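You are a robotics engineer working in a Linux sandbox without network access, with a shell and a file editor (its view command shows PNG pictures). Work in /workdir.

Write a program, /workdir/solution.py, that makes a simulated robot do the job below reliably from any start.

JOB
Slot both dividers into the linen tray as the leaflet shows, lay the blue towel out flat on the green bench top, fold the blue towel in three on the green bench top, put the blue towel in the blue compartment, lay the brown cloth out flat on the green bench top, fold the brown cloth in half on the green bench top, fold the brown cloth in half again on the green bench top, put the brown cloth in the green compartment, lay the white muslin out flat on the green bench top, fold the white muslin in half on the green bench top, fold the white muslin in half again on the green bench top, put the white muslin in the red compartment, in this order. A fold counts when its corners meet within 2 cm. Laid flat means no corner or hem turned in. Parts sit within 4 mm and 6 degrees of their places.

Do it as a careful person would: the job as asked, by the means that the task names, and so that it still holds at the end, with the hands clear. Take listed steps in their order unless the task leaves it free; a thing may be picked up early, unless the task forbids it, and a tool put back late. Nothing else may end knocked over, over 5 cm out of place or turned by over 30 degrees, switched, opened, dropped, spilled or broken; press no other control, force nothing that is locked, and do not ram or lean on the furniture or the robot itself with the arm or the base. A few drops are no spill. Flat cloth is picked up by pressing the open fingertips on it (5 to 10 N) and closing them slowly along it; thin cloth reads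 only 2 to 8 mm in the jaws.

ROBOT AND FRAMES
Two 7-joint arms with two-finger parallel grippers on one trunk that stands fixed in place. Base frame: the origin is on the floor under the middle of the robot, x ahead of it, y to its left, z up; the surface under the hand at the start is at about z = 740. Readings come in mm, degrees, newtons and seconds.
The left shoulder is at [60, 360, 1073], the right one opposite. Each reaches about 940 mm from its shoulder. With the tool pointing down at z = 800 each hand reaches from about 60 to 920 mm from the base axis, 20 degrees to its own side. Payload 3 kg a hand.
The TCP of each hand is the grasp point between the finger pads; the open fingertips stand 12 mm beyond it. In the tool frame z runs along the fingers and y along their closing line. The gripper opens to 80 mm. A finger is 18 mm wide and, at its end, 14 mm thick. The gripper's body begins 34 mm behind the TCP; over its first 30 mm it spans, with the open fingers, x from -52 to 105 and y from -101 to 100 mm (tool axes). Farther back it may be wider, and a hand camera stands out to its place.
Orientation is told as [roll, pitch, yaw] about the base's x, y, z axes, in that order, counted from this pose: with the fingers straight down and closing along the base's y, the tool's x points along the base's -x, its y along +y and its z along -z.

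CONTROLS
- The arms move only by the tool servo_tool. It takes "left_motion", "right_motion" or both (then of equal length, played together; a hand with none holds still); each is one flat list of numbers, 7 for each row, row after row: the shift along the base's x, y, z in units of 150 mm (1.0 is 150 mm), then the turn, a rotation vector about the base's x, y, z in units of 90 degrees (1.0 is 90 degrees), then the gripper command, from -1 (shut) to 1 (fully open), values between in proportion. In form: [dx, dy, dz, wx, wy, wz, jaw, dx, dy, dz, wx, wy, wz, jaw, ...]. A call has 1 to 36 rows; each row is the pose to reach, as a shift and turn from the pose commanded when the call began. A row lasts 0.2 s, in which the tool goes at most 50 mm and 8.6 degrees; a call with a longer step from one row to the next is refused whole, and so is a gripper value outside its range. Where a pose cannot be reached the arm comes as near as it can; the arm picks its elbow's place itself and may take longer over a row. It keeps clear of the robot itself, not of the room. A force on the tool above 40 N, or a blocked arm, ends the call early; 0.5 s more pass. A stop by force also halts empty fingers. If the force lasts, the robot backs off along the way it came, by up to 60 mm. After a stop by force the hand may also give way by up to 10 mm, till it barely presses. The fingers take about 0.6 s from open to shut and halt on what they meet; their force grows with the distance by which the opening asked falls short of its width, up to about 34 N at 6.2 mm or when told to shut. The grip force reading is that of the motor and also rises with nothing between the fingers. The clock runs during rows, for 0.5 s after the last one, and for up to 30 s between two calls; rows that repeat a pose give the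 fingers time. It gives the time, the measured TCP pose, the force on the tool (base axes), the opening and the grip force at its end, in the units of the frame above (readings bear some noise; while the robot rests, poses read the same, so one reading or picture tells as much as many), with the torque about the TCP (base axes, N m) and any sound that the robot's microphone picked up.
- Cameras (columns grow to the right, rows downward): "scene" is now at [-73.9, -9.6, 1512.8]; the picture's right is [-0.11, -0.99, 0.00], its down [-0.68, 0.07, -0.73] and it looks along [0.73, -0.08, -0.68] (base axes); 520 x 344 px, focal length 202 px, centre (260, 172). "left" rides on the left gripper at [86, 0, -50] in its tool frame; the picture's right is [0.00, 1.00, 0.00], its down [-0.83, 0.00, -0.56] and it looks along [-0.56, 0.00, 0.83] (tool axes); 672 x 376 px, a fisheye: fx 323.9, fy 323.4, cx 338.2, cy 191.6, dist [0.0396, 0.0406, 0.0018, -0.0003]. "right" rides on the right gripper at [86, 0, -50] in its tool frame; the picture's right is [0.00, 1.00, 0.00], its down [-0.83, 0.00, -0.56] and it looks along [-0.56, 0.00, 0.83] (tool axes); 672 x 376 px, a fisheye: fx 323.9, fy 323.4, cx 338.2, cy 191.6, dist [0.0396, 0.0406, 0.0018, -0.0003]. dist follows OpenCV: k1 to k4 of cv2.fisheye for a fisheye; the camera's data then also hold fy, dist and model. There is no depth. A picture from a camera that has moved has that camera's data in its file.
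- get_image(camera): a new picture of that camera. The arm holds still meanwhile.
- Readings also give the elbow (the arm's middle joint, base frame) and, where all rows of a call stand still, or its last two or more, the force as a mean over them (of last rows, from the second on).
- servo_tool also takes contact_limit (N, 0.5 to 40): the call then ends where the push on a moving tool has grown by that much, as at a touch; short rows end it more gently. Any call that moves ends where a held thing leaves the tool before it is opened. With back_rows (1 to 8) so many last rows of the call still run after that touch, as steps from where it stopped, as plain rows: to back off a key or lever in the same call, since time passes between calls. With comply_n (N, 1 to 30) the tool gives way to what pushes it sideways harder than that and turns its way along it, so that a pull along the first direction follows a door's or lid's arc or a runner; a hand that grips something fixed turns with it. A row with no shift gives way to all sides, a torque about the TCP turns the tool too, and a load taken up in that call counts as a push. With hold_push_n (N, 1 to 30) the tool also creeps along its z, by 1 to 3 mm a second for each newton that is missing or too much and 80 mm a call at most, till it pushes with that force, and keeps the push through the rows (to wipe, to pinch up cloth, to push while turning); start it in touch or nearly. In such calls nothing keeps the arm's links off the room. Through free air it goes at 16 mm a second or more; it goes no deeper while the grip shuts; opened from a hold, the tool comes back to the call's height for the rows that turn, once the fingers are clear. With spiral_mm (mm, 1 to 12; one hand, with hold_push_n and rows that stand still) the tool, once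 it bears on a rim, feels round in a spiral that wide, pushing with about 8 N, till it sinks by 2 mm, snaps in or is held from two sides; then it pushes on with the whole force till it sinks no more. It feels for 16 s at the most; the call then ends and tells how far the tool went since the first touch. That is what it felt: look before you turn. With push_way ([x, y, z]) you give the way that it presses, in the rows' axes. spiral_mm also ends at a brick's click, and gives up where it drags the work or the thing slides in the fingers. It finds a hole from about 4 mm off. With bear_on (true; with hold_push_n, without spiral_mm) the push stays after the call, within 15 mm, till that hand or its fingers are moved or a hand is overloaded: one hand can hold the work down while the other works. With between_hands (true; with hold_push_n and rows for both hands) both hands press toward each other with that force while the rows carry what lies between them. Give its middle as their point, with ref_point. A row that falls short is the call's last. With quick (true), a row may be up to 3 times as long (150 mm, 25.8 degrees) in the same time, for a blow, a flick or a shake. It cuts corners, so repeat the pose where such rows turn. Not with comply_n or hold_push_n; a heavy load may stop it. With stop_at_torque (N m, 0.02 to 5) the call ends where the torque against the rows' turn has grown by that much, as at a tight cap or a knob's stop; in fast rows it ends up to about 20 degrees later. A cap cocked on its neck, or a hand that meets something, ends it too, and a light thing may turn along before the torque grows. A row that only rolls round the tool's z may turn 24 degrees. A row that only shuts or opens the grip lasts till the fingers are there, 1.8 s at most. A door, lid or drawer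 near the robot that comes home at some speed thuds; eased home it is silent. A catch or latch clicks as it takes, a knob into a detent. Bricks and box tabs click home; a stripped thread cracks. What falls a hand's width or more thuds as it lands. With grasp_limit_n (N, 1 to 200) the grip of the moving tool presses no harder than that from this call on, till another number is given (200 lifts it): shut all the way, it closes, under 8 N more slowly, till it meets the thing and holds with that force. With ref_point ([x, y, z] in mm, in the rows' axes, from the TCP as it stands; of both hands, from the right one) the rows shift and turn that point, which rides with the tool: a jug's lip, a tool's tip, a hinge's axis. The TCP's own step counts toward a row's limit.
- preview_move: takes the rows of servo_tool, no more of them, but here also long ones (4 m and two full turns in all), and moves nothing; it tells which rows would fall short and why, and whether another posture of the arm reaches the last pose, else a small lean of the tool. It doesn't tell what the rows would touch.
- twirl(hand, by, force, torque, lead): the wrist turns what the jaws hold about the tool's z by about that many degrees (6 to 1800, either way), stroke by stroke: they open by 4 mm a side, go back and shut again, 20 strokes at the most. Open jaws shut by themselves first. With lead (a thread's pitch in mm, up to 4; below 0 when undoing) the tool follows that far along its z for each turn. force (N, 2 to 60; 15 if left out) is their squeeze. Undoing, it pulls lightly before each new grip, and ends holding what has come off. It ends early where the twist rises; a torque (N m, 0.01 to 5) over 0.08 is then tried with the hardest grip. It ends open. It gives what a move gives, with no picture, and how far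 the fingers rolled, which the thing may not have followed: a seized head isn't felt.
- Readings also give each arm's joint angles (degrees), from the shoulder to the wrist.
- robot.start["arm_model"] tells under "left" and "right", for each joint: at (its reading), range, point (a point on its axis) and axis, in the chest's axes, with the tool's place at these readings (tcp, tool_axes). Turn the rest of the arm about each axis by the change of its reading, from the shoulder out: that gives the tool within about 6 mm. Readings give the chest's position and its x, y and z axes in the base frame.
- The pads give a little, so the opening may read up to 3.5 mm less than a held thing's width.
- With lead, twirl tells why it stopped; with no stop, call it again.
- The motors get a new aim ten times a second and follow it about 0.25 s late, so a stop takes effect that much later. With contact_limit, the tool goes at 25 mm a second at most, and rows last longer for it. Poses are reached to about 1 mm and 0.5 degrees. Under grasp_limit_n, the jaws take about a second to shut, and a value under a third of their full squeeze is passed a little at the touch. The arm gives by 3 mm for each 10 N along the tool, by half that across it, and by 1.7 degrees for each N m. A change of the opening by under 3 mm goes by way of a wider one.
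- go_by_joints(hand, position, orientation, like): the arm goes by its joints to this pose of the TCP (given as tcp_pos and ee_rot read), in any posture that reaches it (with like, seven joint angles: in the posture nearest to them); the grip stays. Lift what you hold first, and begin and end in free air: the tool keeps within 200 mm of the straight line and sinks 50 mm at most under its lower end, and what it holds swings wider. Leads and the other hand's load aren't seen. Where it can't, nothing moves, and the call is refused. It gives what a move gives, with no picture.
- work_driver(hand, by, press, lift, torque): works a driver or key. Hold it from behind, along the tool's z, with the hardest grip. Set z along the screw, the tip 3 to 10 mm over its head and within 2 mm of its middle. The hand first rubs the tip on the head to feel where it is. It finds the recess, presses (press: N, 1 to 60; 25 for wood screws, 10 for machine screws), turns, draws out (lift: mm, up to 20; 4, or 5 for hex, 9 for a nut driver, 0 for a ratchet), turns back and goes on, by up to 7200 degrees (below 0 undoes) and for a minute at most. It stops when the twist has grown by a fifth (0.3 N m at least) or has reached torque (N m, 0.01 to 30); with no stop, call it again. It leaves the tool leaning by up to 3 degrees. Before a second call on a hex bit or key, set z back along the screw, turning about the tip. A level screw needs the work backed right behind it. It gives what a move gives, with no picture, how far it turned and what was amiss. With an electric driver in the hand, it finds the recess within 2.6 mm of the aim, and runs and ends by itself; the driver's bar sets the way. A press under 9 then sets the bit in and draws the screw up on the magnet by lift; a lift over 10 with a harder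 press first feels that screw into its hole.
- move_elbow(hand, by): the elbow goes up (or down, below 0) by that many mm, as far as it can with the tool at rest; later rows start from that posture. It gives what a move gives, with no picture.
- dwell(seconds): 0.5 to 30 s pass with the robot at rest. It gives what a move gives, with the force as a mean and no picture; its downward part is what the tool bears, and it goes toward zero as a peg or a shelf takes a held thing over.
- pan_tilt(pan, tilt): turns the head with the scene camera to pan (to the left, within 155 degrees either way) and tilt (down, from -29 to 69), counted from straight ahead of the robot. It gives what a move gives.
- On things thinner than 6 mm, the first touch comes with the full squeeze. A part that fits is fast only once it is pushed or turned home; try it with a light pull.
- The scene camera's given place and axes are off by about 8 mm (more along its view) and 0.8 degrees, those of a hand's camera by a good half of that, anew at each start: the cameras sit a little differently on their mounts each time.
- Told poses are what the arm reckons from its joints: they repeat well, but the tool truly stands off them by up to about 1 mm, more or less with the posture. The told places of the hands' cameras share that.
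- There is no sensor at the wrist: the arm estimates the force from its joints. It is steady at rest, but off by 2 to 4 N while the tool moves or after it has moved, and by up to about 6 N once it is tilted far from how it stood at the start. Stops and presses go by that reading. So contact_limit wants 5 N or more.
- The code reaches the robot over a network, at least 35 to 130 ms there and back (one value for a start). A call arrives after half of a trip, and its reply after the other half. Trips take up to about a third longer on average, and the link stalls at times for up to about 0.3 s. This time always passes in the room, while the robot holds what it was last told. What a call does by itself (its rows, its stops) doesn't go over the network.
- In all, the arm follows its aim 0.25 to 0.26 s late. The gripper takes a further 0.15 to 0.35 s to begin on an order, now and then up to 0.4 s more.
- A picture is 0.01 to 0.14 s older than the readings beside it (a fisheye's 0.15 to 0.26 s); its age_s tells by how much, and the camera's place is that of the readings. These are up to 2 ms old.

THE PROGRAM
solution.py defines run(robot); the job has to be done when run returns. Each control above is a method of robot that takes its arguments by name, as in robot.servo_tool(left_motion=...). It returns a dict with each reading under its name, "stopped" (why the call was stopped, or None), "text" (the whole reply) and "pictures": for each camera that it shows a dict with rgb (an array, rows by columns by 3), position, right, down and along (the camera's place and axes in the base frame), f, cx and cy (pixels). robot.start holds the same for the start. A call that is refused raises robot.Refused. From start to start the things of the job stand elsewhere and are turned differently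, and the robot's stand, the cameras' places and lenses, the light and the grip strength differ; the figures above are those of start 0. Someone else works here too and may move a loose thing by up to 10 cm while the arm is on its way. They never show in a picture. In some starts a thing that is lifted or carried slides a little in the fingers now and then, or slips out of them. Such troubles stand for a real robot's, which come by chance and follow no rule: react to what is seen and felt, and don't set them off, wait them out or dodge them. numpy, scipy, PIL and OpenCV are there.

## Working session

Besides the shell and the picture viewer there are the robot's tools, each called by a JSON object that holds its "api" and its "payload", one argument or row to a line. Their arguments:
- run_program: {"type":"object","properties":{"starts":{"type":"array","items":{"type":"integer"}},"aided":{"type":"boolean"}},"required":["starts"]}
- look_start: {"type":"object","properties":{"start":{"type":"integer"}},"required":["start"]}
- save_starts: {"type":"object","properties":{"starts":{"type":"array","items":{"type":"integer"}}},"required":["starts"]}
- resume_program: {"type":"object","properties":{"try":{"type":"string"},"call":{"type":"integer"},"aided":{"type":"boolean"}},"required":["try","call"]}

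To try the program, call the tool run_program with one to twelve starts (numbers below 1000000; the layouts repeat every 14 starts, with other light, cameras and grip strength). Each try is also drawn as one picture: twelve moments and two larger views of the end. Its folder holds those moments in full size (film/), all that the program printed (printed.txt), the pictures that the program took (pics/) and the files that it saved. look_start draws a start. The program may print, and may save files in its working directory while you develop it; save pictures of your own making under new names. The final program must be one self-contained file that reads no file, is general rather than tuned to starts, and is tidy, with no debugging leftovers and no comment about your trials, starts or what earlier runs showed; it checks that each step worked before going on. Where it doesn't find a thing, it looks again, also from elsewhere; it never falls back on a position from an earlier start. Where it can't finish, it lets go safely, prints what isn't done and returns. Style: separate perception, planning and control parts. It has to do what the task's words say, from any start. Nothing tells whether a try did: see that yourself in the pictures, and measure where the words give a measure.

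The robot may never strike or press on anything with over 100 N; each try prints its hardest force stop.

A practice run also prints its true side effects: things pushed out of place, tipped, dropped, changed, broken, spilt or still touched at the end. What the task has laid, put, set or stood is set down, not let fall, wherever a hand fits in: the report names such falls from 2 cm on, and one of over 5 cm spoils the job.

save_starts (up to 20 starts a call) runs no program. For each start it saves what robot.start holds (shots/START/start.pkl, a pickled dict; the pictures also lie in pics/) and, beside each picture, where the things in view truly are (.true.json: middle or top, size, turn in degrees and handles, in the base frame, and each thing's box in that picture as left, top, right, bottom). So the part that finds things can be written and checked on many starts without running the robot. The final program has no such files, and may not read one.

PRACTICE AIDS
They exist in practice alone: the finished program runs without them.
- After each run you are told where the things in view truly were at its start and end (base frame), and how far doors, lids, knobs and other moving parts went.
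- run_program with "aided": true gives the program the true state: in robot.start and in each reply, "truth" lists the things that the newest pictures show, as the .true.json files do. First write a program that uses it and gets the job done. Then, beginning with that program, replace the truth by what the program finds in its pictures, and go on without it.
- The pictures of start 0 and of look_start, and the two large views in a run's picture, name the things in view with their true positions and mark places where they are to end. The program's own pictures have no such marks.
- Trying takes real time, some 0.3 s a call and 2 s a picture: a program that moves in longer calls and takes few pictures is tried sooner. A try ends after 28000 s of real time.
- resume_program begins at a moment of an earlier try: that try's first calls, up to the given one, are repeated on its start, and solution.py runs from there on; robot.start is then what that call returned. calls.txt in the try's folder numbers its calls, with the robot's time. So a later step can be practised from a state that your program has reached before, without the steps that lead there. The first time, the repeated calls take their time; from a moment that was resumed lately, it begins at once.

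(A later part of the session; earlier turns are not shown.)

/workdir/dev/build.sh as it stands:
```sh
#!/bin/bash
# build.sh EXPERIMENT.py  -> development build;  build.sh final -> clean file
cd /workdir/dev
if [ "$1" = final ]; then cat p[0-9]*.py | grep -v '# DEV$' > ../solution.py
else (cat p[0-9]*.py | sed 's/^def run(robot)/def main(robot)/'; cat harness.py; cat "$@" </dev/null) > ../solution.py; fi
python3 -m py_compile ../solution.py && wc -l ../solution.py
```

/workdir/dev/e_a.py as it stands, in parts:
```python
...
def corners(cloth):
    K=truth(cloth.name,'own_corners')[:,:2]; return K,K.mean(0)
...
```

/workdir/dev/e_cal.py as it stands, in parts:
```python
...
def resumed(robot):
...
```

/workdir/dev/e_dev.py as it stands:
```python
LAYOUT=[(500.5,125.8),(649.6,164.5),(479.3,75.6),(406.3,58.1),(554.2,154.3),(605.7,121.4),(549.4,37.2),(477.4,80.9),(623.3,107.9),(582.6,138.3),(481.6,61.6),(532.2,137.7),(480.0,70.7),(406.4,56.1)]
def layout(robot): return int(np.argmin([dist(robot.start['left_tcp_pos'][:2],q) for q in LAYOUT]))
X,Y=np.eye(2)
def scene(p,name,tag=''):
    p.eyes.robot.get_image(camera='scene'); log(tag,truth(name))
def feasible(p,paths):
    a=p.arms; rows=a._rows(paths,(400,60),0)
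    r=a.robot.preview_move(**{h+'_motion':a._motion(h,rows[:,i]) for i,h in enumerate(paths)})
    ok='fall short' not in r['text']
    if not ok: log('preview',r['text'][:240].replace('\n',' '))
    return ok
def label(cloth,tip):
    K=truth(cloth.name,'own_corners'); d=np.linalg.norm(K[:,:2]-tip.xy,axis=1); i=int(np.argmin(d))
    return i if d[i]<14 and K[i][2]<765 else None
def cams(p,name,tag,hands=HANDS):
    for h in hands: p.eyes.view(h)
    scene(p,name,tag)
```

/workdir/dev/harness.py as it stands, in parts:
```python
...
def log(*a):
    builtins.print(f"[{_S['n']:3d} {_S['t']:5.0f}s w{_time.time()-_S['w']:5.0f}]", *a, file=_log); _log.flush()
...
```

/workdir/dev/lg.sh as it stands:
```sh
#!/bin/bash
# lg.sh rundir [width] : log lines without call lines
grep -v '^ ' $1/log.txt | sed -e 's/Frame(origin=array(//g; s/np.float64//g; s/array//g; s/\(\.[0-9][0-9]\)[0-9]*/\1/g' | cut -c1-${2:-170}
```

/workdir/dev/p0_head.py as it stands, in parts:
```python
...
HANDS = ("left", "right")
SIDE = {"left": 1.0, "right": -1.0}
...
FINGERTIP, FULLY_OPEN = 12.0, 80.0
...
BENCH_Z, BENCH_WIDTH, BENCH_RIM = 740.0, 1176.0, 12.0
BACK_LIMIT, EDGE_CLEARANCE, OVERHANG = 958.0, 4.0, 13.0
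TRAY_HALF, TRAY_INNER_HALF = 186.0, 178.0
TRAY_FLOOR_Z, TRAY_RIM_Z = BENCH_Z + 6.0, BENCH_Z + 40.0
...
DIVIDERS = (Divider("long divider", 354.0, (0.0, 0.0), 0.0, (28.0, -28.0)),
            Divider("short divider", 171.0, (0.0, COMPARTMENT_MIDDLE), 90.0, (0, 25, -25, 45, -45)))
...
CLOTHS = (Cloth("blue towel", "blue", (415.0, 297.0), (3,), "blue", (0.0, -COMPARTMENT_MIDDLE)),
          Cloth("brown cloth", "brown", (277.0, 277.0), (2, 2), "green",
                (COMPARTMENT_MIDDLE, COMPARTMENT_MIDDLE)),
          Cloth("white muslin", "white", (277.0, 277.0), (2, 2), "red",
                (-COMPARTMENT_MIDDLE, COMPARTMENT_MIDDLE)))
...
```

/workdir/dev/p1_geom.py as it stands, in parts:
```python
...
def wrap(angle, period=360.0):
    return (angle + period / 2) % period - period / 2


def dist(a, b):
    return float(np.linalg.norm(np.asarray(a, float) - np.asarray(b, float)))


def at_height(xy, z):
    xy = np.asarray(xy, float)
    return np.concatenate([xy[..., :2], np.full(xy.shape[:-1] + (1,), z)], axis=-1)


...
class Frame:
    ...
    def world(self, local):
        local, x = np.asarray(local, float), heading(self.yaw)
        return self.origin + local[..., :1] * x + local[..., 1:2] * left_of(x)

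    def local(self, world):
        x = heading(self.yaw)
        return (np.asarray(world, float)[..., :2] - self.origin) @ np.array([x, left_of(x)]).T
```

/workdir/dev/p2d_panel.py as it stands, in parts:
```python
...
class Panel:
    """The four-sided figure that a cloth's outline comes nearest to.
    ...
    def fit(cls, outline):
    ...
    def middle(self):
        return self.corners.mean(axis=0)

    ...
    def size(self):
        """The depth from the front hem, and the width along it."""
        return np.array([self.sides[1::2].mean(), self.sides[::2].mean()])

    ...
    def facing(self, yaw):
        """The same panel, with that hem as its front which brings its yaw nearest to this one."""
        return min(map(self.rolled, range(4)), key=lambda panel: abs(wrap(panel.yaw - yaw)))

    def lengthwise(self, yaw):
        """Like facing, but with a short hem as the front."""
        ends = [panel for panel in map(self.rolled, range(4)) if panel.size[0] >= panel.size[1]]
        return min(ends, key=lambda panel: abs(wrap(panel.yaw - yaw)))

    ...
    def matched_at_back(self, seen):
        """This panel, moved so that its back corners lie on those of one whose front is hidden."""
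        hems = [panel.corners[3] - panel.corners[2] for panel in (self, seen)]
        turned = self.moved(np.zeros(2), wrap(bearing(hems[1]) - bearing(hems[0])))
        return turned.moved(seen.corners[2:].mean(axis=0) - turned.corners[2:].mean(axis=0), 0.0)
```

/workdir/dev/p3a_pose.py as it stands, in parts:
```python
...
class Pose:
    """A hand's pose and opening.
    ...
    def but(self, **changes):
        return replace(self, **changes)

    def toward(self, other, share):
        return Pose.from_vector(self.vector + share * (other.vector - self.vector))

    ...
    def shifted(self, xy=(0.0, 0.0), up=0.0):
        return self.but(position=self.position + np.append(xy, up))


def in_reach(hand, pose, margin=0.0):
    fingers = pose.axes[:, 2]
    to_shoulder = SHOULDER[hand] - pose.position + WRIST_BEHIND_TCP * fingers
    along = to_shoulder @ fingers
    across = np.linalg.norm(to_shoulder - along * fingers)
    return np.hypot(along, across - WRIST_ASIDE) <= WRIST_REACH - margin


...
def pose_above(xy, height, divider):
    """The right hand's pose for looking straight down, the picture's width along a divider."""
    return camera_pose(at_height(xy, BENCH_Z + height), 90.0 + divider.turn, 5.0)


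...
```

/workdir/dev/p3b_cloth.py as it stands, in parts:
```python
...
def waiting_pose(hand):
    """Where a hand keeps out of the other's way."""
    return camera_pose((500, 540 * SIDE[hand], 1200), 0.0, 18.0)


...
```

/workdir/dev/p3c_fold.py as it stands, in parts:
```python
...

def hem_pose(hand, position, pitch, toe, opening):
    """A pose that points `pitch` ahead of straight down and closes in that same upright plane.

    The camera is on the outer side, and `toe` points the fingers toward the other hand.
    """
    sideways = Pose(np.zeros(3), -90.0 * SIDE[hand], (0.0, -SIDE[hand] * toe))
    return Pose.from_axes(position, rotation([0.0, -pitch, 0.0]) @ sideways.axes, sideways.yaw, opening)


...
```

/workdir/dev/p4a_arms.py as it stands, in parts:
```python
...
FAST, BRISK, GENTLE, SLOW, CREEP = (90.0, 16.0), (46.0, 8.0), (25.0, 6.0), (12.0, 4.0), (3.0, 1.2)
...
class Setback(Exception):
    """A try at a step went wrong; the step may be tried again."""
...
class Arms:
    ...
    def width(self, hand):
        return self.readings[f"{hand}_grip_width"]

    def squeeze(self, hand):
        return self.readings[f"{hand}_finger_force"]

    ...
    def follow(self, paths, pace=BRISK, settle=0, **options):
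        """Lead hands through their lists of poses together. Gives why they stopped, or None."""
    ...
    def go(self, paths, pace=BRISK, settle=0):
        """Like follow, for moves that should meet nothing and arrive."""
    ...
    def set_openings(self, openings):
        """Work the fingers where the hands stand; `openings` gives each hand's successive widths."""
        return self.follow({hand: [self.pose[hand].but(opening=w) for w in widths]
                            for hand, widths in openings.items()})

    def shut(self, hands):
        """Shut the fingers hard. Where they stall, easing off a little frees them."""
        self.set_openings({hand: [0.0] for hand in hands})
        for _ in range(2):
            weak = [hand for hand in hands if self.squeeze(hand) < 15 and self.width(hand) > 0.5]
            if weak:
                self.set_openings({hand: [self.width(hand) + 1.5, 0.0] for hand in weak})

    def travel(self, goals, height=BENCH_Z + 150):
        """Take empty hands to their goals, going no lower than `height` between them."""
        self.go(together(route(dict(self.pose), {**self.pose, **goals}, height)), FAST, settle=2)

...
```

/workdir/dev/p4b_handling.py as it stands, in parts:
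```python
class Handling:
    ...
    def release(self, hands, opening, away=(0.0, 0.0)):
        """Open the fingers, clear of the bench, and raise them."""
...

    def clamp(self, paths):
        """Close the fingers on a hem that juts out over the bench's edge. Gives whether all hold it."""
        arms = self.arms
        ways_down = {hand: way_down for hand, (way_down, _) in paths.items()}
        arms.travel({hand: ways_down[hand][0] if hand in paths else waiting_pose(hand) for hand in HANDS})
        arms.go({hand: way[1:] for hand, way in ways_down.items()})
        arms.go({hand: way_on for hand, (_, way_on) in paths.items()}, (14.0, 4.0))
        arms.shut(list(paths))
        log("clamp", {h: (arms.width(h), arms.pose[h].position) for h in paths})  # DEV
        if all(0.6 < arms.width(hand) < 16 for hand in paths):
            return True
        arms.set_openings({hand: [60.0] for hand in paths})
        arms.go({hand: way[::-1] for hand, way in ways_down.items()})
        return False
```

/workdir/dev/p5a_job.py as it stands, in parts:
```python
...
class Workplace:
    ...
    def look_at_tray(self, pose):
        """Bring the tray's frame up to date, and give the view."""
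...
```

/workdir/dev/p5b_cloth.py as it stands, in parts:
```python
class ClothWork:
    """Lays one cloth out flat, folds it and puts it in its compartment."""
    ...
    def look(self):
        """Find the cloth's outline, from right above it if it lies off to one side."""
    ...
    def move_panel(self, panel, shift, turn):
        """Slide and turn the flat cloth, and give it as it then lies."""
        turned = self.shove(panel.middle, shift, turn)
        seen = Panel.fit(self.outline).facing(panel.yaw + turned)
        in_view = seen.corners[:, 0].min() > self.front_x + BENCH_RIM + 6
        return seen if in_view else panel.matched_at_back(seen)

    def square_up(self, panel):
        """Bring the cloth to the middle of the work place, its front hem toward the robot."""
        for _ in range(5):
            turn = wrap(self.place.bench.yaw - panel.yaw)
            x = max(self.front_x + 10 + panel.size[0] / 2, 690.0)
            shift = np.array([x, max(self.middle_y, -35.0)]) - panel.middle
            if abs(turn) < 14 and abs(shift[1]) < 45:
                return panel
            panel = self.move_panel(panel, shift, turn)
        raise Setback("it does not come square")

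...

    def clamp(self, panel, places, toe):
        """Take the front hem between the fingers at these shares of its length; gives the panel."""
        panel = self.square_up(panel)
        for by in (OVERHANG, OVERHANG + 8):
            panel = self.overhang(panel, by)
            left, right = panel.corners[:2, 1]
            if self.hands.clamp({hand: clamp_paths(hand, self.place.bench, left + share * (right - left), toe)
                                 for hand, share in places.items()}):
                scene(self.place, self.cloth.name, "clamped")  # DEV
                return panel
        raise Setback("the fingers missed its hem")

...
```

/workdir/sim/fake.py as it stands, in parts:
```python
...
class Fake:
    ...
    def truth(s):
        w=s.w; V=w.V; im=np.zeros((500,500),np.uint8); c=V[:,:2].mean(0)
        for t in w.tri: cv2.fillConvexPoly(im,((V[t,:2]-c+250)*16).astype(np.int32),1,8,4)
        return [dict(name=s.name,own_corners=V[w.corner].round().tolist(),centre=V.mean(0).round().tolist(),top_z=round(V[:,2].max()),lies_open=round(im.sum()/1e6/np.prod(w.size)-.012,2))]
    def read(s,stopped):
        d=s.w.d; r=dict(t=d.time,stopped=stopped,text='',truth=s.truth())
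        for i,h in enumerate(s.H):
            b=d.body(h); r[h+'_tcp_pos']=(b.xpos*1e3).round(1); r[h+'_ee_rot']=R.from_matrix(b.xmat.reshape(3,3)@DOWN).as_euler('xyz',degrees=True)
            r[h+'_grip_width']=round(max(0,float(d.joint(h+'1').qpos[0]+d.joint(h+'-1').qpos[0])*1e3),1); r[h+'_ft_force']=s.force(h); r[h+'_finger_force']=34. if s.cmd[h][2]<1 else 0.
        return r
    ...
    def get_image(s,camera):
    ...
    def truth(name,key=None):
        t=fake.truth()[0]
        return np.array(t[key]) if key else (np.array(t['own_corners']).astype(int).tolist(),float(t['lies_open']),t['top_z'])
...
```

```bash
cd /workdir/dev; cp -r /workdir/dev /workdir/dev_023
python3 - <<'E'
s=open('p3c_fold.py').read()
i=s.index('def hem_pose(')
s=s[:i]+'''def hem_pose(hand, position, pitch, opening=0.0):
    """A pose that points `pitch` ahead of straight down and closes in that same upright plane.

    The camera is on the hand's outer side.
    """
    return Pose(np.asarray(position, float), -90.0 * SIDE[hand], np.array([pitch, 0.0]), opening)


def hem_pose_in_reach(hand, position, least_pitch):
    poses = [hem_pose(hand, position, pitch) for pitch in np.arange(least_pitch, 92, 2.0)]
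    return next((pose for pose in poses if in_reach(hand, pose, 2.0)), poses[0])


def edge_x(bench, y):
    """Where the bench's near edge is."""
    return bench.world([-BENCH_RIM, bench.local([bench.origin[0], y])[1]])[0]


def clamp_path(hand, bench, hem, top):
    """The poses in which the fingers take a hem that lies at the bench's edge, without creasing it.

    The upper fingertip bears on the cloth and draws it over the edge, while the lower one rises
    before the edge. Gives the pose with the fingers just clear of the cloth, and the last one.
    """
    pitch = np.radians(CLAMP_PITCH)
    fingers, across = np.array([np.sin(pitch), 0, -np.cos(pitch)]), np.array([np.cos(pitch), 0, np.sin(pitch)])
    face = edge_x(bench, hem[1]) - EDGE_CLEARANCE

    def pose(x, slack):
        opening = (x - face) / across[0]
        position = np.array([x, hem[1], top]) - FINGERTIP * fingers - opening / 2 * across
        return hem_pose(hand, position, CLAMP_PITCH, min(opening + slack, FULLY_OPEN))

    return pose(np.clip(hem[0] + BITE, face + 6, face + 42), 8.0), pose(face + 1, 0.0).but(opening=0.0)


def turning_path(hand, start, goal):
    """The arc on which a clamped hem is carried over and brought down just short of `goal`."""
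    end, path = goal - [SHORT, 0.0], []
    for share in np.linspace(0, 1, 13)[1:]:
        xy = start + (end - start) * (1 - np.cos(np.pi * share)) / 2
        z = BENCH_Z + 6 + (ENDZ - 6) * share + 0.38 * dist(start, end) * abs(np.sin(np.pi * share)) ** 0.8
        pitch = np.interp(share, [0, 0.5, 0.9], [CLAMP_PITCH + 10, 10, -RECLINE])
        path.append(hem_pose_in_reach(hand, at_height(xy, z), pitch))
    return path


def stowing_paths(start, length, middle):
    """The right hand's ways to hang a folded cloth up by its front, carry it, and lay it round `middle`."""
    def pose(xy, z, pitch):
        return hem_pose_in_reach("right", at_height(xy, z), pitch)

    hanging, end = TRAY_RIM_Z + 24 + length, middle - [length / 2 - 14, 0.0]
    lift = [pose(start + [0.1 * length, 0], BENCH_Z + 0.5 * length, 45),
            pose(start + [0.55 * length, 0], hanging, 20)]
    lay = [pose(end + [ahead * (length - 14), 0], z, pitch) for ahead, z, pitch in (
        (0.97, hanging, 20), (0.97, TRAY_FLOOR_Z + length - 6, 25), (0.77, TRAY_FLOOR_Z + 0.8 * length, 35),
        (0.4, TRAY_FLOOR_Z + 10 + 0.42 * length, 28), (0.0, TRAY_FLOOR_Z + 26, 12))]
    return lift, lay[:1], lay[1:]
'''
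open('p3c_fold.py','w').write(s)
s=open('p0_head.py').read()
s=s.replace("BACK_LIMIT, EDGE_CLEARANCE, OVERHANG = 958.0, 4.0, 13.0","BACK_LIMIT, EDGE_CLEARANCE = 958.0, 2.5\nCLAMP_PITCH, BITE = 55.0, 21.0")
open('p0_head.py','w').write(s)
s=open('p4b_handling.py').read()
i=s.index('    def clamp(')
s=s[:i]+'''    def clamp(self, paths):
        """Take a hem at the bench's edge between the fingers. Gives whether all hands hold it."""
        arms = self.arms
        starts = {hand: start for hand, (start, _) in paths.items()}
        above = {hand: start.shifted((-12.0, 0.0), up=90) for hand, start in starts.items()}
        arms.travel({hand: above.get(hand, waiting_pose(hand)) for hand in HANDS})
        arms.go({hand: [start.shifted((-3.0, 0.0), up=14), start] for hand, start in starts.items()}, GENTLE, 1)
        peek(arms, paths, "start")  # DEV
        arms.follow({hand: [start.but(opening=0.0)] for hand, start in starts.items()}, settle=1, grasp_limit_n=LIMIT)
        peek(arms, paths, "pressed")  # DEV
        arms.follow({hand: [start.toward(end, 0.5).but(opening=0.0)] for hand, (start, end) in paths.items()}, CREEP)  # DEV
        peek(arms, paths, "half")  # DEV
        arms.follow({hand: [end] for hand, (_, end) in paths.items()}, CREEP)
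        arms.follow({hand: [arms.pose[hand]] for hand in paths}, grasp_limit_n=200)
        arms.shut(list(paths))
        peek(arms, paths, "clamp")  # DEV
        if all(0.6 < arms.width(hand) < 16 for hand in paths):
            return True
        arms.set_openings({hand: [30.0] for hand in paths})
        arms.go({hand: [start.shifted((-25.0, 0.0), up=25), above[hand]] for hand, start in starts.items()})
        return False
'''
open('p4b_handling.py','w').write(s)
s=open('p5b_cloth.py').read()
i=s.index('    def square_up(')
s=s[:i]+'''    def bring_to_edge(self, panel):
        """Slide and turn the cloth till its front hem lies along the bench's edge; gives its panel."""
        bench = self.place.bench
        for _ in range(6):
            turn = wrap(bench.yaw - panel.yaw)
            off = panel.corners[:2, 0] - self.front_x
            shift = np.array([self.front_x + 7 + panel.size[0] / 2, max(self.middle_y, -35.0)]) - panel.middle
            log("edge", off, "turn %.1f" % turn, shift)  # DEV
            if off.min() > -10 and off.max() < 18 and abs(turn) < 5 and abs(shift[1]) < 45:
                return panel
            if abs(turn) > 20:
                shift[0] = max(shift[0], 690 - panel.middle[0])
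            panel = self.move_panel(panel, shift, turn)
        raise Setback("its hem does not come to the bench's edge")

    def clamp(self, panel, places, layers):
        """Take the front hem between the fingers at these shares of its length; gives the panel."""
        for _ in range(2):
            panel = self.bring_to_edge(panel)
            left, right = panel.corners[:2]
            if self.hands.clamp({hand: clamp_path(hand, self.place.bench, left + share * (right - left),
                                                  BENCH_Z + 2 * layers) for hand, share in places.items()}):
                scene(self.place, self.cloth.name, "clamped")  # DEV
                return panel
            self.look()
            panel = panel.matched_at_back(Panel.fit(self.outline).facing(panel.yaw))
        raise Setback("the fingers missed its hem")

    def fold(self, panel, share, layers):
        """Carry the front hem over to this share of the cloth's depth, and give the folded cloth."""
        arms, inset = self.arms, 17.0 / panel.size[1]
        places = {"left": inset, "right": 1 - inset} if panel.size[1] > 200 else {"right": 0.5}
        panel = self.clamp(panel, places, layers)
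        pulled = {hand: hem_pose(hand, at_height(arms.pose[hand].xy - [PULL, 0.0], BENCH_Z + 6), CLAMP_PITCH + 10)
                  for hand in places}
        arms.go({hand: [pose] for hand, pose in pulled.items()}, SLOW)
        scene(self.place, self.cloth.name, "pulled")  # DEV
        carry = np.array([share * panel.size[0] - (BITE - FINGERTIP), 0.0])
        arms.go({hand: turning_path(hand, pose.xy, pose.xy + carry) for hand, pose in pulled.items()}, (25.0, 8.0))
        peek(arms, places, "over")  # DEV
        self.hands.release(list(places), 26.0, (8.0, 0.0))
        folded = Panel.fit(self.look()).facing(panel.yaw)
        wanted = panel.size * [1 - share / 2, 1.0]
        log("FOLDED", share, "off", folded.size - wanted, foldgap(self.cloth))  # DEV
        if np.abs(folded.size - wanted).max() > 22 or folded.gaps.max() > 22:
            raise Setback("the fold is not neat")
        return folded

    def stow(self, panel, layers):
        """Hang the folded cloth up by its front, and lay it in its compartment."""
        place, arms = self.place, self.arms
        panel = self.clamp(panel, {"right": 0.5}, layers)
        lift, carry, lay = stowing_paths(arms.pose["right"].xy, panel.size[0], place.tray.world(self.cloth.place))
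        arms.go({"right": lift}, (25.0, 8.0))
        arms.go({"right": carry}, (36.0, 8.0), settle=3)
        scene(self.place, self.cloth.name, "hanging")  # DEV
        arms.go({"right": lay}, GENTLE)
        peek(arms, ["right"], "laid")  # DEV
        self.hands.release(["right"], 24.0, (-6.0, 0.0))
        place.look_at_tray(pose_above(place.tray.world((0, self.cloth.place[1] * 0.6)), 300, DIVIDERS[0]))
        log("STOWED", truth(self.cloth.name), place.tray.world(self.cloth.place), foldgap(self.cloth))  # DEV
'''
open('p5b_cloth.py','w').write(s)
E
cat >> e_dev.py <<'E'
LIMIT=6; PULL=70.; SHORT=16.; ENDZ=26.; RECLINE=25.; PEEK=True
def peek(arms,hands,tag):
    log(tag,{h:(arms.width(h),arms.squeeze(h),arms.pose[h].position,np.array(arms.readings[h+'_ft_force'])) for h in hands})
    if PEEK: arms.robot.get_image(camera=list(hands)[-1])
def foldgap(cloth):
    K=truth(cloth.name,'own_corners')
    return None if K is None else [round(dist(K[i],K[j])) for i,j in ((0,1),(2,3),(1,2),(3,0),(0,2),(1,3))]
E
cat > e_k.py <<'E'
def main(robot):
    p,run=resumed(robot); cloth=CLOTHS[1]; w=ClothWork(p,cloth)
    panel=Panel.fit(w.look())
    panel=w.fold(panel,1.0,1)
    panel=w.fold(panel.lengthwise(0.0),1.0,2)
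    w.stow(panel,4)
E
cd ..; python3 dev/mkcal.py 015_start6; dev/build.sh e_dev.py e_cal.py e_k.py
```

```text
1865 ../solution.py
```

{"api": "resume_program", "payload": {
  "try": "015_start6",
  "call": 67,
  "aided": true
}}

```text
start 6: the program ran to its end; ended at 169 s after 51 calls; force stops 0; side effects: none; picture: runs/024_start6/film.png
truly, at the start (base frame, mm): long divider middle [764.0, -382.0, 761.0], turned -92.0 degrees; short divider middle [856.0, -245.0, 761.0], turned 2.0 degrees; blue towel middle [674.0, -221.0, 760.0], its own corners [[748.0, -128.0, 741.0], [649.0, -179.0, 741.0], [621.0, -246.0, 788.0], [773.0, -281.0, 741.0]], 25% lying open; green bench top top [913.0, -245.0, 740.0], turned -90.0 degrees; blue compartment top [756.0, -716.0, 746.0], turned -90.0 degrees; brown cloth middle [731.0, 2.0, 755.0], its own corners [[795.0, 43.0, 741.0], [662.0, 82.0, 762.0], [634.0, 1.0, 741.0], [830.0, -86.0, 741.0]], 36% lying open; green compartment top [847.0, -533.0, 746.0], turned -90.0 degrees; white muslin middle [729.0, 286.0, 755.0], its own corners [[780.0, 300.0, 741.0], [715.0, 338.0, 741.0], [590.0, 276.0, 741.0], [794.0, 214.0, 741.0]], 31% lying open; red compartment top [664.0, -533.0, 746.0], turned -90.0 degrees
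truly, at the end (base frame, mm): long divider middle [764.0, -382.0, 761.0], turned -92.0 degrees; short divider middle [880.0, -244.0, 745.0], turned -179.0 degrees; blue towel middle [782.0, -725.0, 775.0], its own corners [[815.0, -765.0, 747.0], [737.0, -737.0, 747.0], [640.0, -728.0, 762.0], [834.0, -786.0, 754.0]], 15% lying open; green bench top top [913.0, -245.0, 740.0], turned -90.0 degrees; blue compartment top [756.0, -716.0, 746.0], turned -90.0 degrees; brown cloth middle [687.0, -49.0, 742.0], its own corners [[800.0, 107.0, 741.0], [540.0, 58.0, 741.0], [574.0, -200.0, 741.0], [834.0, -159.0, 741.0]], 95% lying open; green compartment top [847.0, -533.0, 746.0], turned -90.0 degrees; white muslin middle [729.0, 286.0, 755.0], its own corners [[780.0, 300.0, 741.0], [715.0, 338.0, 741.0], [590.0, 276.0, 741.0], [794.0, 214.0, 741.0]], 31% lying open; red compartment top [664.0, -533.0, 746.0], turned -90.0 degrees
truly, parts that move: gift box left lid wing turns from 90 (shut) to 0 (open) degrees: 0 at the start, 0 to 0 on the way, 0 at the end; gift box left back ear turns from 90 (shut) to 0 (open) degrees: 0 at the start, 0 to 0 on the way, 0 at the end; gift box left side turns from 90 (shut) to 0 (open) degrees: 0 at the start, 0 to 0 on the way, 0 at the end; gift box left front ear turns from 90 (shut) to 0 (open) degrees: -0 at the start, -0 to -0 on the way, -0 at the end
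Traceback (most recent call last):
  File "solution.py", line 1821, in run
    try: main(Spy(robot))
         ~~~~^^^^^^^^^^^^
  File "solution.py", line 1863, in main
    panel=w.fold(panel,1.0,1)
  File "solution.py", line 1757, in fold
    panel = self.clamp(panel, places, layers)
  File "solution.py", line 1751, in clamp
    raise Setback("the fingers missed its hem")
<run_path>.Setback: the fingers missed its hem
```

```bash
cd /workdir; cut -c1-260 runs/024_start6/log.txt | sed -n 1,60p; ls runs/024_start6/pics | grep png | tr '\n' ' '
```

```text
[  0     0s w    1] RESUMED 015_start6 106.2
   .   1  107.5 3 {'quick': True} l[ 682.6   99.2 1148.4][ 0. 16. -0.] F[-1. -2. -0.] w80.1 g0 r[ 719.3 -222.  1147.9][-0. 16.  0.] F[-1.  3. -1.] w80.1 g0 
[  3   108s w    5] LOOK brown area 1.04 [ 738.2 -152.7] yaw -0.8 [355.6 317.6 361.1 258.4] gaps [ 8.3 90.1  7.6  2.8] wavy 92 ([[864, 29, 741], [598, 21, 741], [592, -238, 741], [855, -238, 741]], 0.95, 751.0)
[  3   108s w    5] edge [68.  63.1] turn 0.7 [-58.6 117.7]
[  3   108s w    5] shove [-58.6 117.7] 1 left [748.  -4.]
   .   4  110.3 9 {'quick': True} l[748.2  -3.3 816.5][ -0.  -0. -90.] F[1. 2. 0.] w75.9 g0 r[ 568.6 -540.1 1128.2][ 0. 16.  0.] F[0. 3. 1.] w80.1 g0 
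   .   5  111.5 3  l[747.7  -3.9 758.6][  0.  -0. -91.] F[-1. -1.  1.] w75.9 g0 
   .   6  112.7 3 {'hold_push_n': 6.0, 'push_way': [0, 0, -1]} l[748.   -3.8 753.4][  0.  -0. -91.] F[-1. -1.  4.] w75.9 g0 
   .   7  115.9 13 {'hold_push_n': 6.0, 'push_way': [0, 0, -1]} l[688.1 112.5 753.5][  0.   0. -91.] F[-0. -1.  6.] w75.9 g0 
   .   8  116.9 2  l[686.9 113.9 810.8][  0.   0. -91.] F[-0.  2. -1.] w75.9 g0 
   .   9  119.4 9 {'quick': True} l[ 683.2   98.6 1148.6][ 0. 16.  0.] F[-1. -1.  2.] w80.1 g0 r[ 719.3 -221.9 1148. ][ 0. 16.  0.] F[-0.  4. -1.] w80.1 g0 
[ 11   119s w   22] LOOK brown area 0.94 [675.6   6.9] yaw 0.0 [278.  266.4 269.1 263.1] gaps [6.4 9.2 7.4 3.6] wavy 7 ([[804, 146, 741], [539, 130, 741], [544, -131, 741], [805, -120, 741]], 0.95, 752.0)
[ 11   119s w   22] edge [ 21.8 -32.7] turn 8.7 [ 14.2 -69.9]
[ 11   119s w   22] shove [ 14.2 -69.9] 9 right [ 674. -102.]
   .  12  122.2 9 {'quick': True} l[ 569.   540.4 1127.7][ 0. 16.  0.] F[ 1. -3.  0.] w80.1 g0 r[ 674.1 -102.3  816.8][ 0. -0. 90.] F[0. 3. 1.] w75.9 g0 
   .  13  123.4 3  r[ 673.8 -102.3  758.4][ 0.  0. 90.] F[0. 2. 2.] w75.9 g0 
   .  14  124.7 3 {'hold_push_n': 6.0, 'push_way': [0, 0, -1]} r[ 673.6 -102.3  754.9][ 0.  0. 90.] F[-1.  3.  2.] w75.9 g0 
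   .  15  126.9 8 {'hold_push_n': 6.0, 'push_way': [0, 0, -1]} r[ 709.8 -167.9  753.2][ 0. -0. 99.] F[-1.  3.  6.] w75.9 g0 
   .  16  127.9 2  r[ 709.1 -169.2  809.6][ 0.  0. 98.] F[ 1.  3. -1.] w75.9 g0 
   .  17  130.6 10 {'quick': True} l[ 682.2   99.  1147.7][-0. 16. -0.] F[-1. -1.  1.] w80.1 g0 r[ 719.1 -221.8 1149.2][-0. 16.  0.] F[-1.  4. -1.] w80.1 g0 
[ 19   131s w   36] LOOK brown area 0.94 [689.2 -48.8] yaw 6.5 [275.6 267.4 272.3 262.9] gaps [5.9 9.8 7.6 3.8] wavy 8 ([[800, 107, 741], [540, 58, 741], [574, -200, 741], [834, -159, 741]], 0.95, 752.0)
[ 19   131s w   36] edge [ 9.9 -2.8] turn 2.0 [  3.5 -12.6]
   .  20  134.6 11 {'quick': True} l[521.5 143.4 816.2][ 55.   0. -90.] F[0. 1. 2.] w65.1 g0 r[ 514.8 -177.9  822.5][-55.  -0.  90.] F[ 3. -1.  2.] w45.0 g0 
   .  21  136.4 6  l[532.7 143.6 725.2][ 55.   0. -90.] F[0. 0. 0.] w65.1 g0 r[ 527.2 -177.9  734.4][-55.   0.  90.] F[2. 1. 1.] w45.0 g0 
[ 21   136s w   40] start {'left': (65.1, 0.1, array([532.7, 143.6, 725.2]), array([0. , 0.5, 0.3])), 'right': (45.0, 0.0, array([ 527.2, -177.9,  734.4]), array([1.7, 1.1, 0.8]))}
   .  23  138.0 2 {'grasp_limit_n': 6} l[533.  143.8 726.6][ 55.   0. -90.] F[1. 1. 1.] w49.2 g0 r[ 526.5 -177.8  734.4][-55.  -0.  90.] F[ 2. -2.  3.] w30.3 g5 
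[ 23   138s w   43] pressed {'left': (49.2, 0.2, array([533. , 143.8, 726.6]), array([1.4, 1. , 0.7])), 'right': (30.3, 4.8, array([ 526.5, -177.8,  734.4]), array([ 2.4, -1.5,  3.2]))}
   .  25  139.7 5  l[525.  143.4 737.5][ 55.   0. -90.] F[0. 3. 1.] w25.2 g0 r[ 522.3 -178.   740.4][-55.  -0.  90.] F[ 2. -3.  2.] w15.6 g4 
[ 25   140s w   46] half {'left': (25.2, 0.1, array([525. , 143.4, 737.5]), array([0.1, 2.7, 0.9])), 'right': (15.6, 3.7, array([ 522.3, -178. ,  740.4]), array([ 2.5, -3. ,  1.7]))}
   .  27  141.4 5  l[516.7 143.7 747.4][ 55.   0. -90.] F[0. 2. 2.] w0.0 g14 r[ 516.7 -178.   747.7][-55.  -0.  90.] F[ 5. -0.  0.] w0.0 g6 
   .  28  142.3 1 {'grasp_limit_n': 200} l[516.7 143.7 747.7][ 55.   0. -90.] F[1. 2. 1.] w0.0 g14 r[ 516.7 -178.   747.8][-55.  -0.  90.] F[ 5. -2. -0.] w0.0 g6 
   .  29  143.1 1  l[516.7 143.7 747.6][ 55.   0. -90.] F[1. 2. 1.] w0.0 g15 r[ 516.7 -178.1  747.8][-55.  -0.  90.] F[ 5. -2.  0.] w0.0 g5 
[ 29   143s w   51] clamp {'left': (0.0, 14.6, array([516.7, 143.7, 747.6]), array([0.7, 2.1, 1.1])), 'right': (0.0, 5.4, array([ 516.7, -178.1,  747.8]), array([ 5.1, -1.5,  0.2]))}
   .  31  144.6 1  l[516.7 143.7 747.7][ 55.   0. -90.] F[1. 2. 1.] w30.0 g0 r[ 516.7 -178.1  747.8][-55.  -0.  90.] F[ 5. -2.  0.] w30.0 g0 
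   .  32  146.3 3  l[521.4 144.3 815.1][ 55.   0. -90.] F[-0.  2.  1.] w65.1 g0 r[ 514.8 -178.   824.3][-55.   0.  90.] F[ 5. -1.  0.] w45.0 g0 
   .  33  150.0 11 {'quick': True} l[ 682.5   98.8 1148.2][ 0. 16.  0.] F[-0. -0.  1.] w80.1 g0 r[ 718.5 -222.3 1147.9][-0. 16.  0.] F[2. 4. 0.] w80.1 g0 
[ 35   150s w   62] LOOK brown area 0.94 [689.2 -48.7] yaw 6.5 [275.3 267.2 272.2 262.9] gaps [5.9 9.4 8.3 3.7] wavy 8 ([[800, 107, 741], [540, 58, 741], [574, -200, 741], [834, -159, 741]], 0.95, 752.0)
[ 35   150s w   62] edge [10.  -2.8] turn 2.0 [  3.5 -12.6]
   .  36  154.0 11 {'quick': True} l[521.2 143.5 815.8][ 55.   0. -90.] F[-1.  2.  0.] w65.1 g0 r[ 515.4 -177.6  823.7][-55.  -0.  90.] F[1. 1. 1.] w45.0 g0 
   .  37  155.8 6  l[532.5 144.2 725.4][ 55.   0. -90.] F[-1.  3.  0.] w65.1 g0 r[ 526.7 -178.2  733.3][-55.  -0.  90.] F[ 4. -1.  2.] w45.0 g0 
[ 37   156s w   65] start {'left': (65.1, 0.0, array([532.5, 144.2, 725.4]), array([-1.4,  2.9,  0.2])), 'right': (45.0, 0.0, array([ 526.7, -178.2,  733.3]), array([ 3.6, -1.2,  2.3]))}
   .  39  157.5 2 {'grasp_limit_n': 6} l[533.1 143.4 725.7][ 55.   0. -90.] F[1. 4. 1.] w54.0 g0 r[ 526.5 -178.2  734.6][-55.  -0.  90.] F[ 5. -2.  5.] w30.3 g4 
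[ 39   158s w   68] pressed {'left': (54.0, 0.0, array([533.1, 143.4, 725.7]), array([1.1, 3.7, 0.7])), 'right': (30.3, 4.1, array([ 526.5, -178.2,  734.6]), array([ 4.6, -1.6,  5.3]))}
   .  41  159.2 5  l[525.6 143.7 737.6][ 55.   0. -90.] F[1. 1. 1.] w27.9 g0 r[ 521.8 -177.2  740.1][-55.  -0.  90.] F[ 5. -2.  1.] w18.0 g0 
[ 41   159s w   71] half {'left': (27.9, 0.0, array([525.6, 143.7, 737.6]), array([0.7, 1. , 0.6])), 'right': (18.0, 0.1, array([ 521.8, -177.2,  740.1]), array([ 4.7, -1.5,  1.2]))}
   .  43  160.9 5  l[516.8 143.5 747.3][ 55.  -0. -90.] F[2. 2. 2.] w3.6 g0 r[ 517.3 -178.1  748.1][-55.   0.  90.] F[ 6. -2.  0.] w0.0 g9 
   .  44  161.7 1 {'grasp_limit_n': 200} l[516.7 143.5 747.4][ 55.  -0. -90.] F[1. 1. 1.] w0.0 g21 r[ 517.3 -178.1  748.1][-55.   0.  90.] F[ 4. -3.  1.] w0.0 g8 
   .  45  162.5 1  l[516.8 143.5 747.4][ 55.  -0. -90.] F[1. 1. 1.] w0.0 g21 r[ 517.3 -178.1  748.1][-55.   0.  90.] F[ 4. -3.  1.] w0.0 g9 
[ 45   162s w   75] clamp {'left': (0.0, 21.2, array([516.8, 143.5, 747.4]), array([1.4, 1.2, 1.4])), 'right': (0.0, 8.9, array([ 517.3, -178.1,  748.1]), array([ 3.5, -2.8,  1. ]))}
   .  47  163.8 1  l[516.7 143.6 747.4][ 55.  -0. -90.] F[1. 2. 1.] w30.0 g0 r[ 517.1 -178.5  748. ][-55.   0.  90.] F[ 4. -1.  1.] w30.0 g0 
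   .  48  165.1 3  l[520.  143.4 815.8][ 55.  -0. -90.] F[-0.  2. -0.] w65.1 g0 r[ 514.3 -178.2  823.4][-55.  -0.  90.] F[ 4. -1.  0.] w45.0 g0 
   .  49  168.8 11 {'quick': True} l[ 683.3   99.2 1148.2][-0. 16.  0.] F[-1. -2. -0.] w80.1 g0 r[ 719.2 -221.6 1147.9][ 0. 16.  0.] F[-1.  4.  0.] w80.1 g0 
[ 51   169s w   85] LOOK brown area 0.94 [689.3 -48.6] yaw 6.5 [276.2 266.7 272.9 263.5] gaps [5.9 9.6 7.4 4.5] wavy 8 ([[800, 107, 741], [540, 58, 741], [574, -200, 741], [834, -159, 741]], 0.95, 752.0)
[ 51   169s w   85] Traceback (most recent call last):
  File "solution.py", line 1821, in run
    try: main(Spy(robot))
         ~~~~^^^^^^^^^^^^
  File "solution.py", line 1863, in main
    panel=w.fold(panel,1.0,1)
  File "solution.py", line 1757, in fold
086_right.png 088_left.png 089_right.png 098_left.png 099_right.png 107_left.png 108_right.png 112_right.png 114_right.png 116_right.png 121_right.png 126_left.png 127_right.png 130_right.png 132_right.png 135_right.png 139_right.png 144_left.png 145_right.png 
```

```bash
cd /workdir; grep -n "130.6\|127.9" runs/024_start6/calls.txt | cut -c1-100; head -3 runs/024_start6/calls.txt | cut -c1-200; sed -i 's/^LIMIT=6/LIMIT=8.5/' dev/e_dev.py; python3 dev/mkcal.py 024_start6; dev/build.sh e_dev.py e_cal.py e_k.py
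```

```text
83:83 127.9 s servo_tool
84:84 130.6 s servo_tool
1 1.7 s servo_tool
2 1.9 s get_image
3 2.0 s get_image
1865 ../solution.py
```

{"api": "resume_program", "payload": {
  "try": "024_start6",
  "call": 84,
  "aided": true
}}

```text
start 6: the program ran to its end; ended at 216 s after 69 calls; force stops 0; side effects: none; picture: runs/025_start6/film.png
truly, at the start (base frame, mm): long divider middle [764.0, -382.0, 761.0], turned -92.0 degrees; short divider middle [856.0, -245.0, 761.0], turned 2.0 degrees; blue towel middle [674.0, -221.0, 760.0], its own corners [[748.0, -128.0, 741.0], [649.0, -179.0, 741.0], [621.0, -246.0, 788.0], [773.0, -281.0, 741.0]], 25% lying open; green bench top top [913.0, -245.0, 740.0], turned -90.0 degrees; blue compartment top [756.0, -716.0, 746.0], turned -90.0 degrees; brown cloth middle [731.0, 2.0, 755.0], its own corners [[795.0, 43.0, 741.0], [662.0, 82.0, 762.0], [634.0, 1.0, 741.0], [830.0, -86.0, 741.0]], 36% lying open; green compartment top [847.0, -533.0, 746.0], turned -90.0 degrees; white muslin middle [729.0, 286.0, 755.0], its own corners [[780.0, 300.0, 741.0], [715.0, 338.0, 741.0], [590.0, 276.0, 741.0], [794.0, 214.0, 741.0]], 31% lying open; red compartment top [664.0, -533.0, 746.0], turned -90.0 degrees
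truly, at the end (base frame, mm): long divider middle [764.0, -382.0, 761.0], turned -92.0 degrees; short divider middle [880.0, -244.0, 745.0], turned -179.0 degrees; blue towel middle [782.0, -725.0, 775.0], its own corners [[815.0, -765.0, 747.0], [737.0, -737.0, 747.0], [640.0, -728.0, 762.0], [834.0, -786.0, 754.0]], 15% lying open; green bench top top [913.0, -245.0, 740.0], turned -90.0 degrees; blue compartment top [756.0, -716.0, 746.0], turned -90.0 degrees; brown cloth middle [637.0, -35.0, 747.0], its own corners [[546.0, 48.0, 741.0], [698.0, -29.0, 742.0], [725.0, -16.0, 748.0], [729.0, 18.0, 741.0]], 31% lying open; green compartment top [847.0, -533.0, 746.0], turned -90.0 degrees; white muslin middle [729.0, 286.0, 755.0], its own corners [[780.0, 300.0, 741.0], [715.0, 338.0, 741.0], [590.0, 276.0, 741.0], [794.0, 214.0, 741.0]], 31% lying open; red compartment top [664.0, -533.0, 746.0], turned -90.0 degrees
truly, parts that move: gift box left lid wing turns from 90 (shut) to 0 (open) degrees: 0 at the start, 0 to 0 on the way, 0 at the end; gift box left back ear turns from 90 (shut) to 0 (open) degrees: 0 at the start, 0 to 0 on the way, 0 at the end; gift box left side turns from 90 (shut) to 0 (open) degrees: 0 at the start, 0 to 0 on the way, 0 at the end; gift box left front ear turns from 90 (shut) to 0 (open) degrees: -0 at the start, -0 to -0 on the way, -0 at the end; gift box back wall turns from 90 (shut) to 0 (open) degrees: -0 at the start, -0 to -0 on the way, -0 at the end; gift box front wall turns from 90 (shut) to 0 (open) degrees: -0 at the start, -0 to -0 on the way, -0 at the end
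Traceback (most recent call last):
  File "solution.py", line 1821, in run
    try: main(Spy(robot))
         ~~~~^^^^^^^^^^^^
  File "solution.py", line 1864, in main
    panel=w.fold(panel.lengthwise(0.0),1.0,2)
  File "solution.py", line 1770, in fold
    raise Setback("the fold is not neat")
<run_path>.Setback: the fold is not neat
```

```bash
cd /workdir; dev/lg.sh runs/025_start6 260
```

```text
[  0     0s w   34] RESUMED 024_start6 130.6
[  3   132s w   38] LOOK brown area 0.94 [689.1 -48.4] yaw 6.5 [275.7 267.3 273.2 263.3] gaps [5.8 9.5 7.4 4.4] wavy 7 ([[800, 107, 741], [540, 58, 741], [574, -200, 741], [834, -159, 741]], 0.95, 752.0)
[  3   132s w   38] edge [13.8 45.2] turn -6.6 [-20.8  13.4]
[  3   132s w   38] shove [-20.8  13.4] -7 right [586. -62.]
[ 11   142s w   60] LOOK brown area 0.93 [675.6 -36. ] yaw 0.0 [272.6 266.6 266.  262.8] gaps [3.  7.1 7.3 4.6] wavy 6 ([[802, 103, 741], [536, 89, 741], [539, -173, 741], [804, -162, 741]], 0.96, 751.0)
[ 11   142s w   60] edge [14.3 14.1] turn -0.0 [-7.   1.6]
[ 13   148s w   65] start {'left': (72.9, 0.1, ([534.8,  78.4, 721.7]), ([0.9, 2.2, 0.6])), 'right': (74.1, 0.0, ([ 534.9, -164. ,  722.2]), ([ 3.9, -1.7,  1.1]))}
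[ 15   150s w   70] pressed {'left': (61.5, 1.5, ([535.8,  78. , 723.1]), ([1.9, 2.4, 3.7])), 'right': (57.3, 3.1, ([ 536.6, -163. ,  724.3]), ([ 4. , -1.4,  7.1]))}
[ 17   151s w   75] half {'left': (35.4, 0.2, ([525.2,  78.1, 734.1]), ([0.5, 2. , 1.5])), 'right': (36.9, 1.9, ([ 525.1, -163.6,  733.1]), ([ 3.1, -2.3,  4.9]))}
[ 21   155s w   84] clamp {'left': (1.8, 32.0, ([517.8,  78.1, 749. ]), ([-0.3,  2.4,  3. ])), 'right': (1.8, 31.9, ([ 517. , -163.3,  750.3]), ([3.7, 1.1, 8.4]))}
[ 23   155s w   87] clamped ([[785, 95, 741], [517, 93, 749], [513, -170, 753], [777, -172, 741]], 0.96, 753.0)
[ 25   157s w   93] pulled ([[717, 92, 741], [447, 93, 746], [441, -171, 746], [705, -175, 741]], 0.96, 749.0)
[ 26   162s w  113] over {'left': (1.8, 32.2, ([688.4,  77.6, 765.7]), ([-0.9, -1.2,  0.6])), 'right': (1.8, 32.4, ([ 688.2, -162.1,  766.6]), ([-1.6,  3.9,  1.2]))}
[ 32   167s w  126] LOOK brown area 0.46 [647.8 -38.9] yaw 1.3 [273.8 123.1 273.3 135.6] gaps [3.5 3.9 4.8 9. ] wavy 5 ([[712, 94, 741], [676, 88, 770], [684, -168, 767], [706, -175, 741]], 0.46, 770.0)
[ 32   167s w  126] FOLDED 1.0 off [-3.3 -0.9] [47, 35, 256, 269, 265, 266]
[ 32   167s w  126] edge [186.8  51.3] turn 88.0 [24.7  3.9]
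[ 32   167s w  126] shove [42.2  3.9] 88 right [648. -38.]
[ 40   181s w  159] LOOK brown area 0.45 [694.3 -33.8] yaw -1.4 [131.7 278.3 116.1 275.4] gaps [7.6 6.4 0.4 5.8] wavy 4 ([[561, 33, 741], [565, -8, 769], [821, -1, 765], [828, 22, 741]], 0.47, 769.0)
[ 40   181s w  159] edge [28.9 25.7] turn 1.3 [-20.2  -1.2]
[ 40   181s w  159] shove [-20.2  -1.2] 1 right [584. -34.]
[ 48   191s w  179] LOOK brown area 0.45 [680.  -38.4] yaw 0.0 [136.  273.8 114.8 273.4] gaps [3.6 2.9 1.1 4.9] wavy 4 ([[543, 30, 741], [548, -12, 769], [806, -6, 764], [812, 20, 741]], 0.48, 769.0)
[ 48   191s w  179] edge [12.6 10. ] turn 1.0 [-4.2  2.4]
[ 50   196s w  184] start {'right': (69.0, 0.0, ([533.9, -35.7, 726. ]), ([ 2.6, -0.8,  2.4]))}
[ 52   198s w  189] pressed {'right': (54.0, 0.1, ([534.1, -35.7, 726.4]), ([ 4.6, -0.8,  2.7]))}
[ 54   200s w  197] half {'right': (29.4, 0.1, ([525. , -35.3, 737.7]), ([ 5.1, -2. ,  1.7]))}
[ 58   203s w  209] clamp {'right': (1.8, 29.9, ([518. , -35.8, 752. ]), ([ 4.1, -2.2,  6. ]))}
[ 60   203s w  211] clamped ([[529, 29, 741], [536, -7, 771], [792, -5, 764], [798, 20, 741]], 0.48, 771.0)
[ 62   205s w  221] pulled ([[532, 27, 675], [465, -5, 767], [723, -9, 763], [729, 17, 741]], 0.44, 767.0)
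[ 63   210s w  245] over {'right': (1.8, 29.3, ([700.2, -35.5, 765.7]), ([-1.1,  3.5, -1.5]))}
[ 69   216s w  259] LOOK brown area 0.28 [646.6 -37.1] yaw 19.2 [140.  149.2 114.2 196.1] gaps [6.  0.5 0.7 2.2] wavy 12 ([[546, 48, 741], [698, -29, 742], [725, -16, 748], [729, 18, 741]], 0.31, 777.0)
[ 69   216s w  259] FOLDED 1.0 off [34.2  3.2] [170, 35, 31, 185, 190, 56]
[ 69   216s w  259] Traceback (most recent call last):
<run_path>.Setback: the fold is not neat

[ 69   216s w  259] END
```

```bash
cd /workdir; ls runs/025_start6/pics | grep png | tr '\n' ' '; cat dev/mont.py; cd runs/025_start6/pics; python3 /workdir/dev/mont.py /workdir/v/m.png 3 0.62 098_right.png 100_right.png 102_right.png 106_right.png 111_right.png 116_right.png 135_right.png 137_right.png 139_right.png 143_right.png 148_right.png 153_right.png
```

```text
109_left.png 110_right.png 119_left.png 120_right.png 123_right.png 125_right.png 128_right.png 132_right.png 133_scene.png 135_scene.png 137_right.png 142_left.png 143_right.png 151_left.png 152_right.png 160_left.png 161_right.png 164_right.png 167_right.png 169_right.png 173_right.png 174_scene.png 176_scene.png 178_right.png 182_left.png 183_right.png import sys
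from PIL import Image, ImageDraw
# usage: mont.py out cols scale files...
out,cols,sc=sys.argv[1],int(sys.argv[2]),float(sys.argv[3])
fs=sys.argv[4:]
ims=[Image.open(f).convert('RGB') for f in fs]
w=int(max(i.width for i in ims)*sc); h=int(max(i.height for i in ims)*sc)
W=Image.new('RGB',(cols*w,((len(ims)+cols-1)//cols)*h))
for k,im in enumerate(ims):
    im=im.resize((int(im.width*sc),int(im.height*sc)),Image.LANCZOS)
    ImageDraw.Draw(im).text((2,2),fs[k].split('/')[-1][:-4],fill=(255,255,0))
    W.paste(im,((k%cols)*w,(k//cols)*h))
W.save(out)Traceback (most recent call last):
  File "/workdir/dev/mont.py", line 6, in <module>
    ims=[Image.open(f).convert('RGB') for f in fs]
         ~~~~~~~~~~^^^
    fp = builtins.open(filename, "rb")
FileNotFoundError: [Errno 2] No such file or directory: '098_right.png'
```

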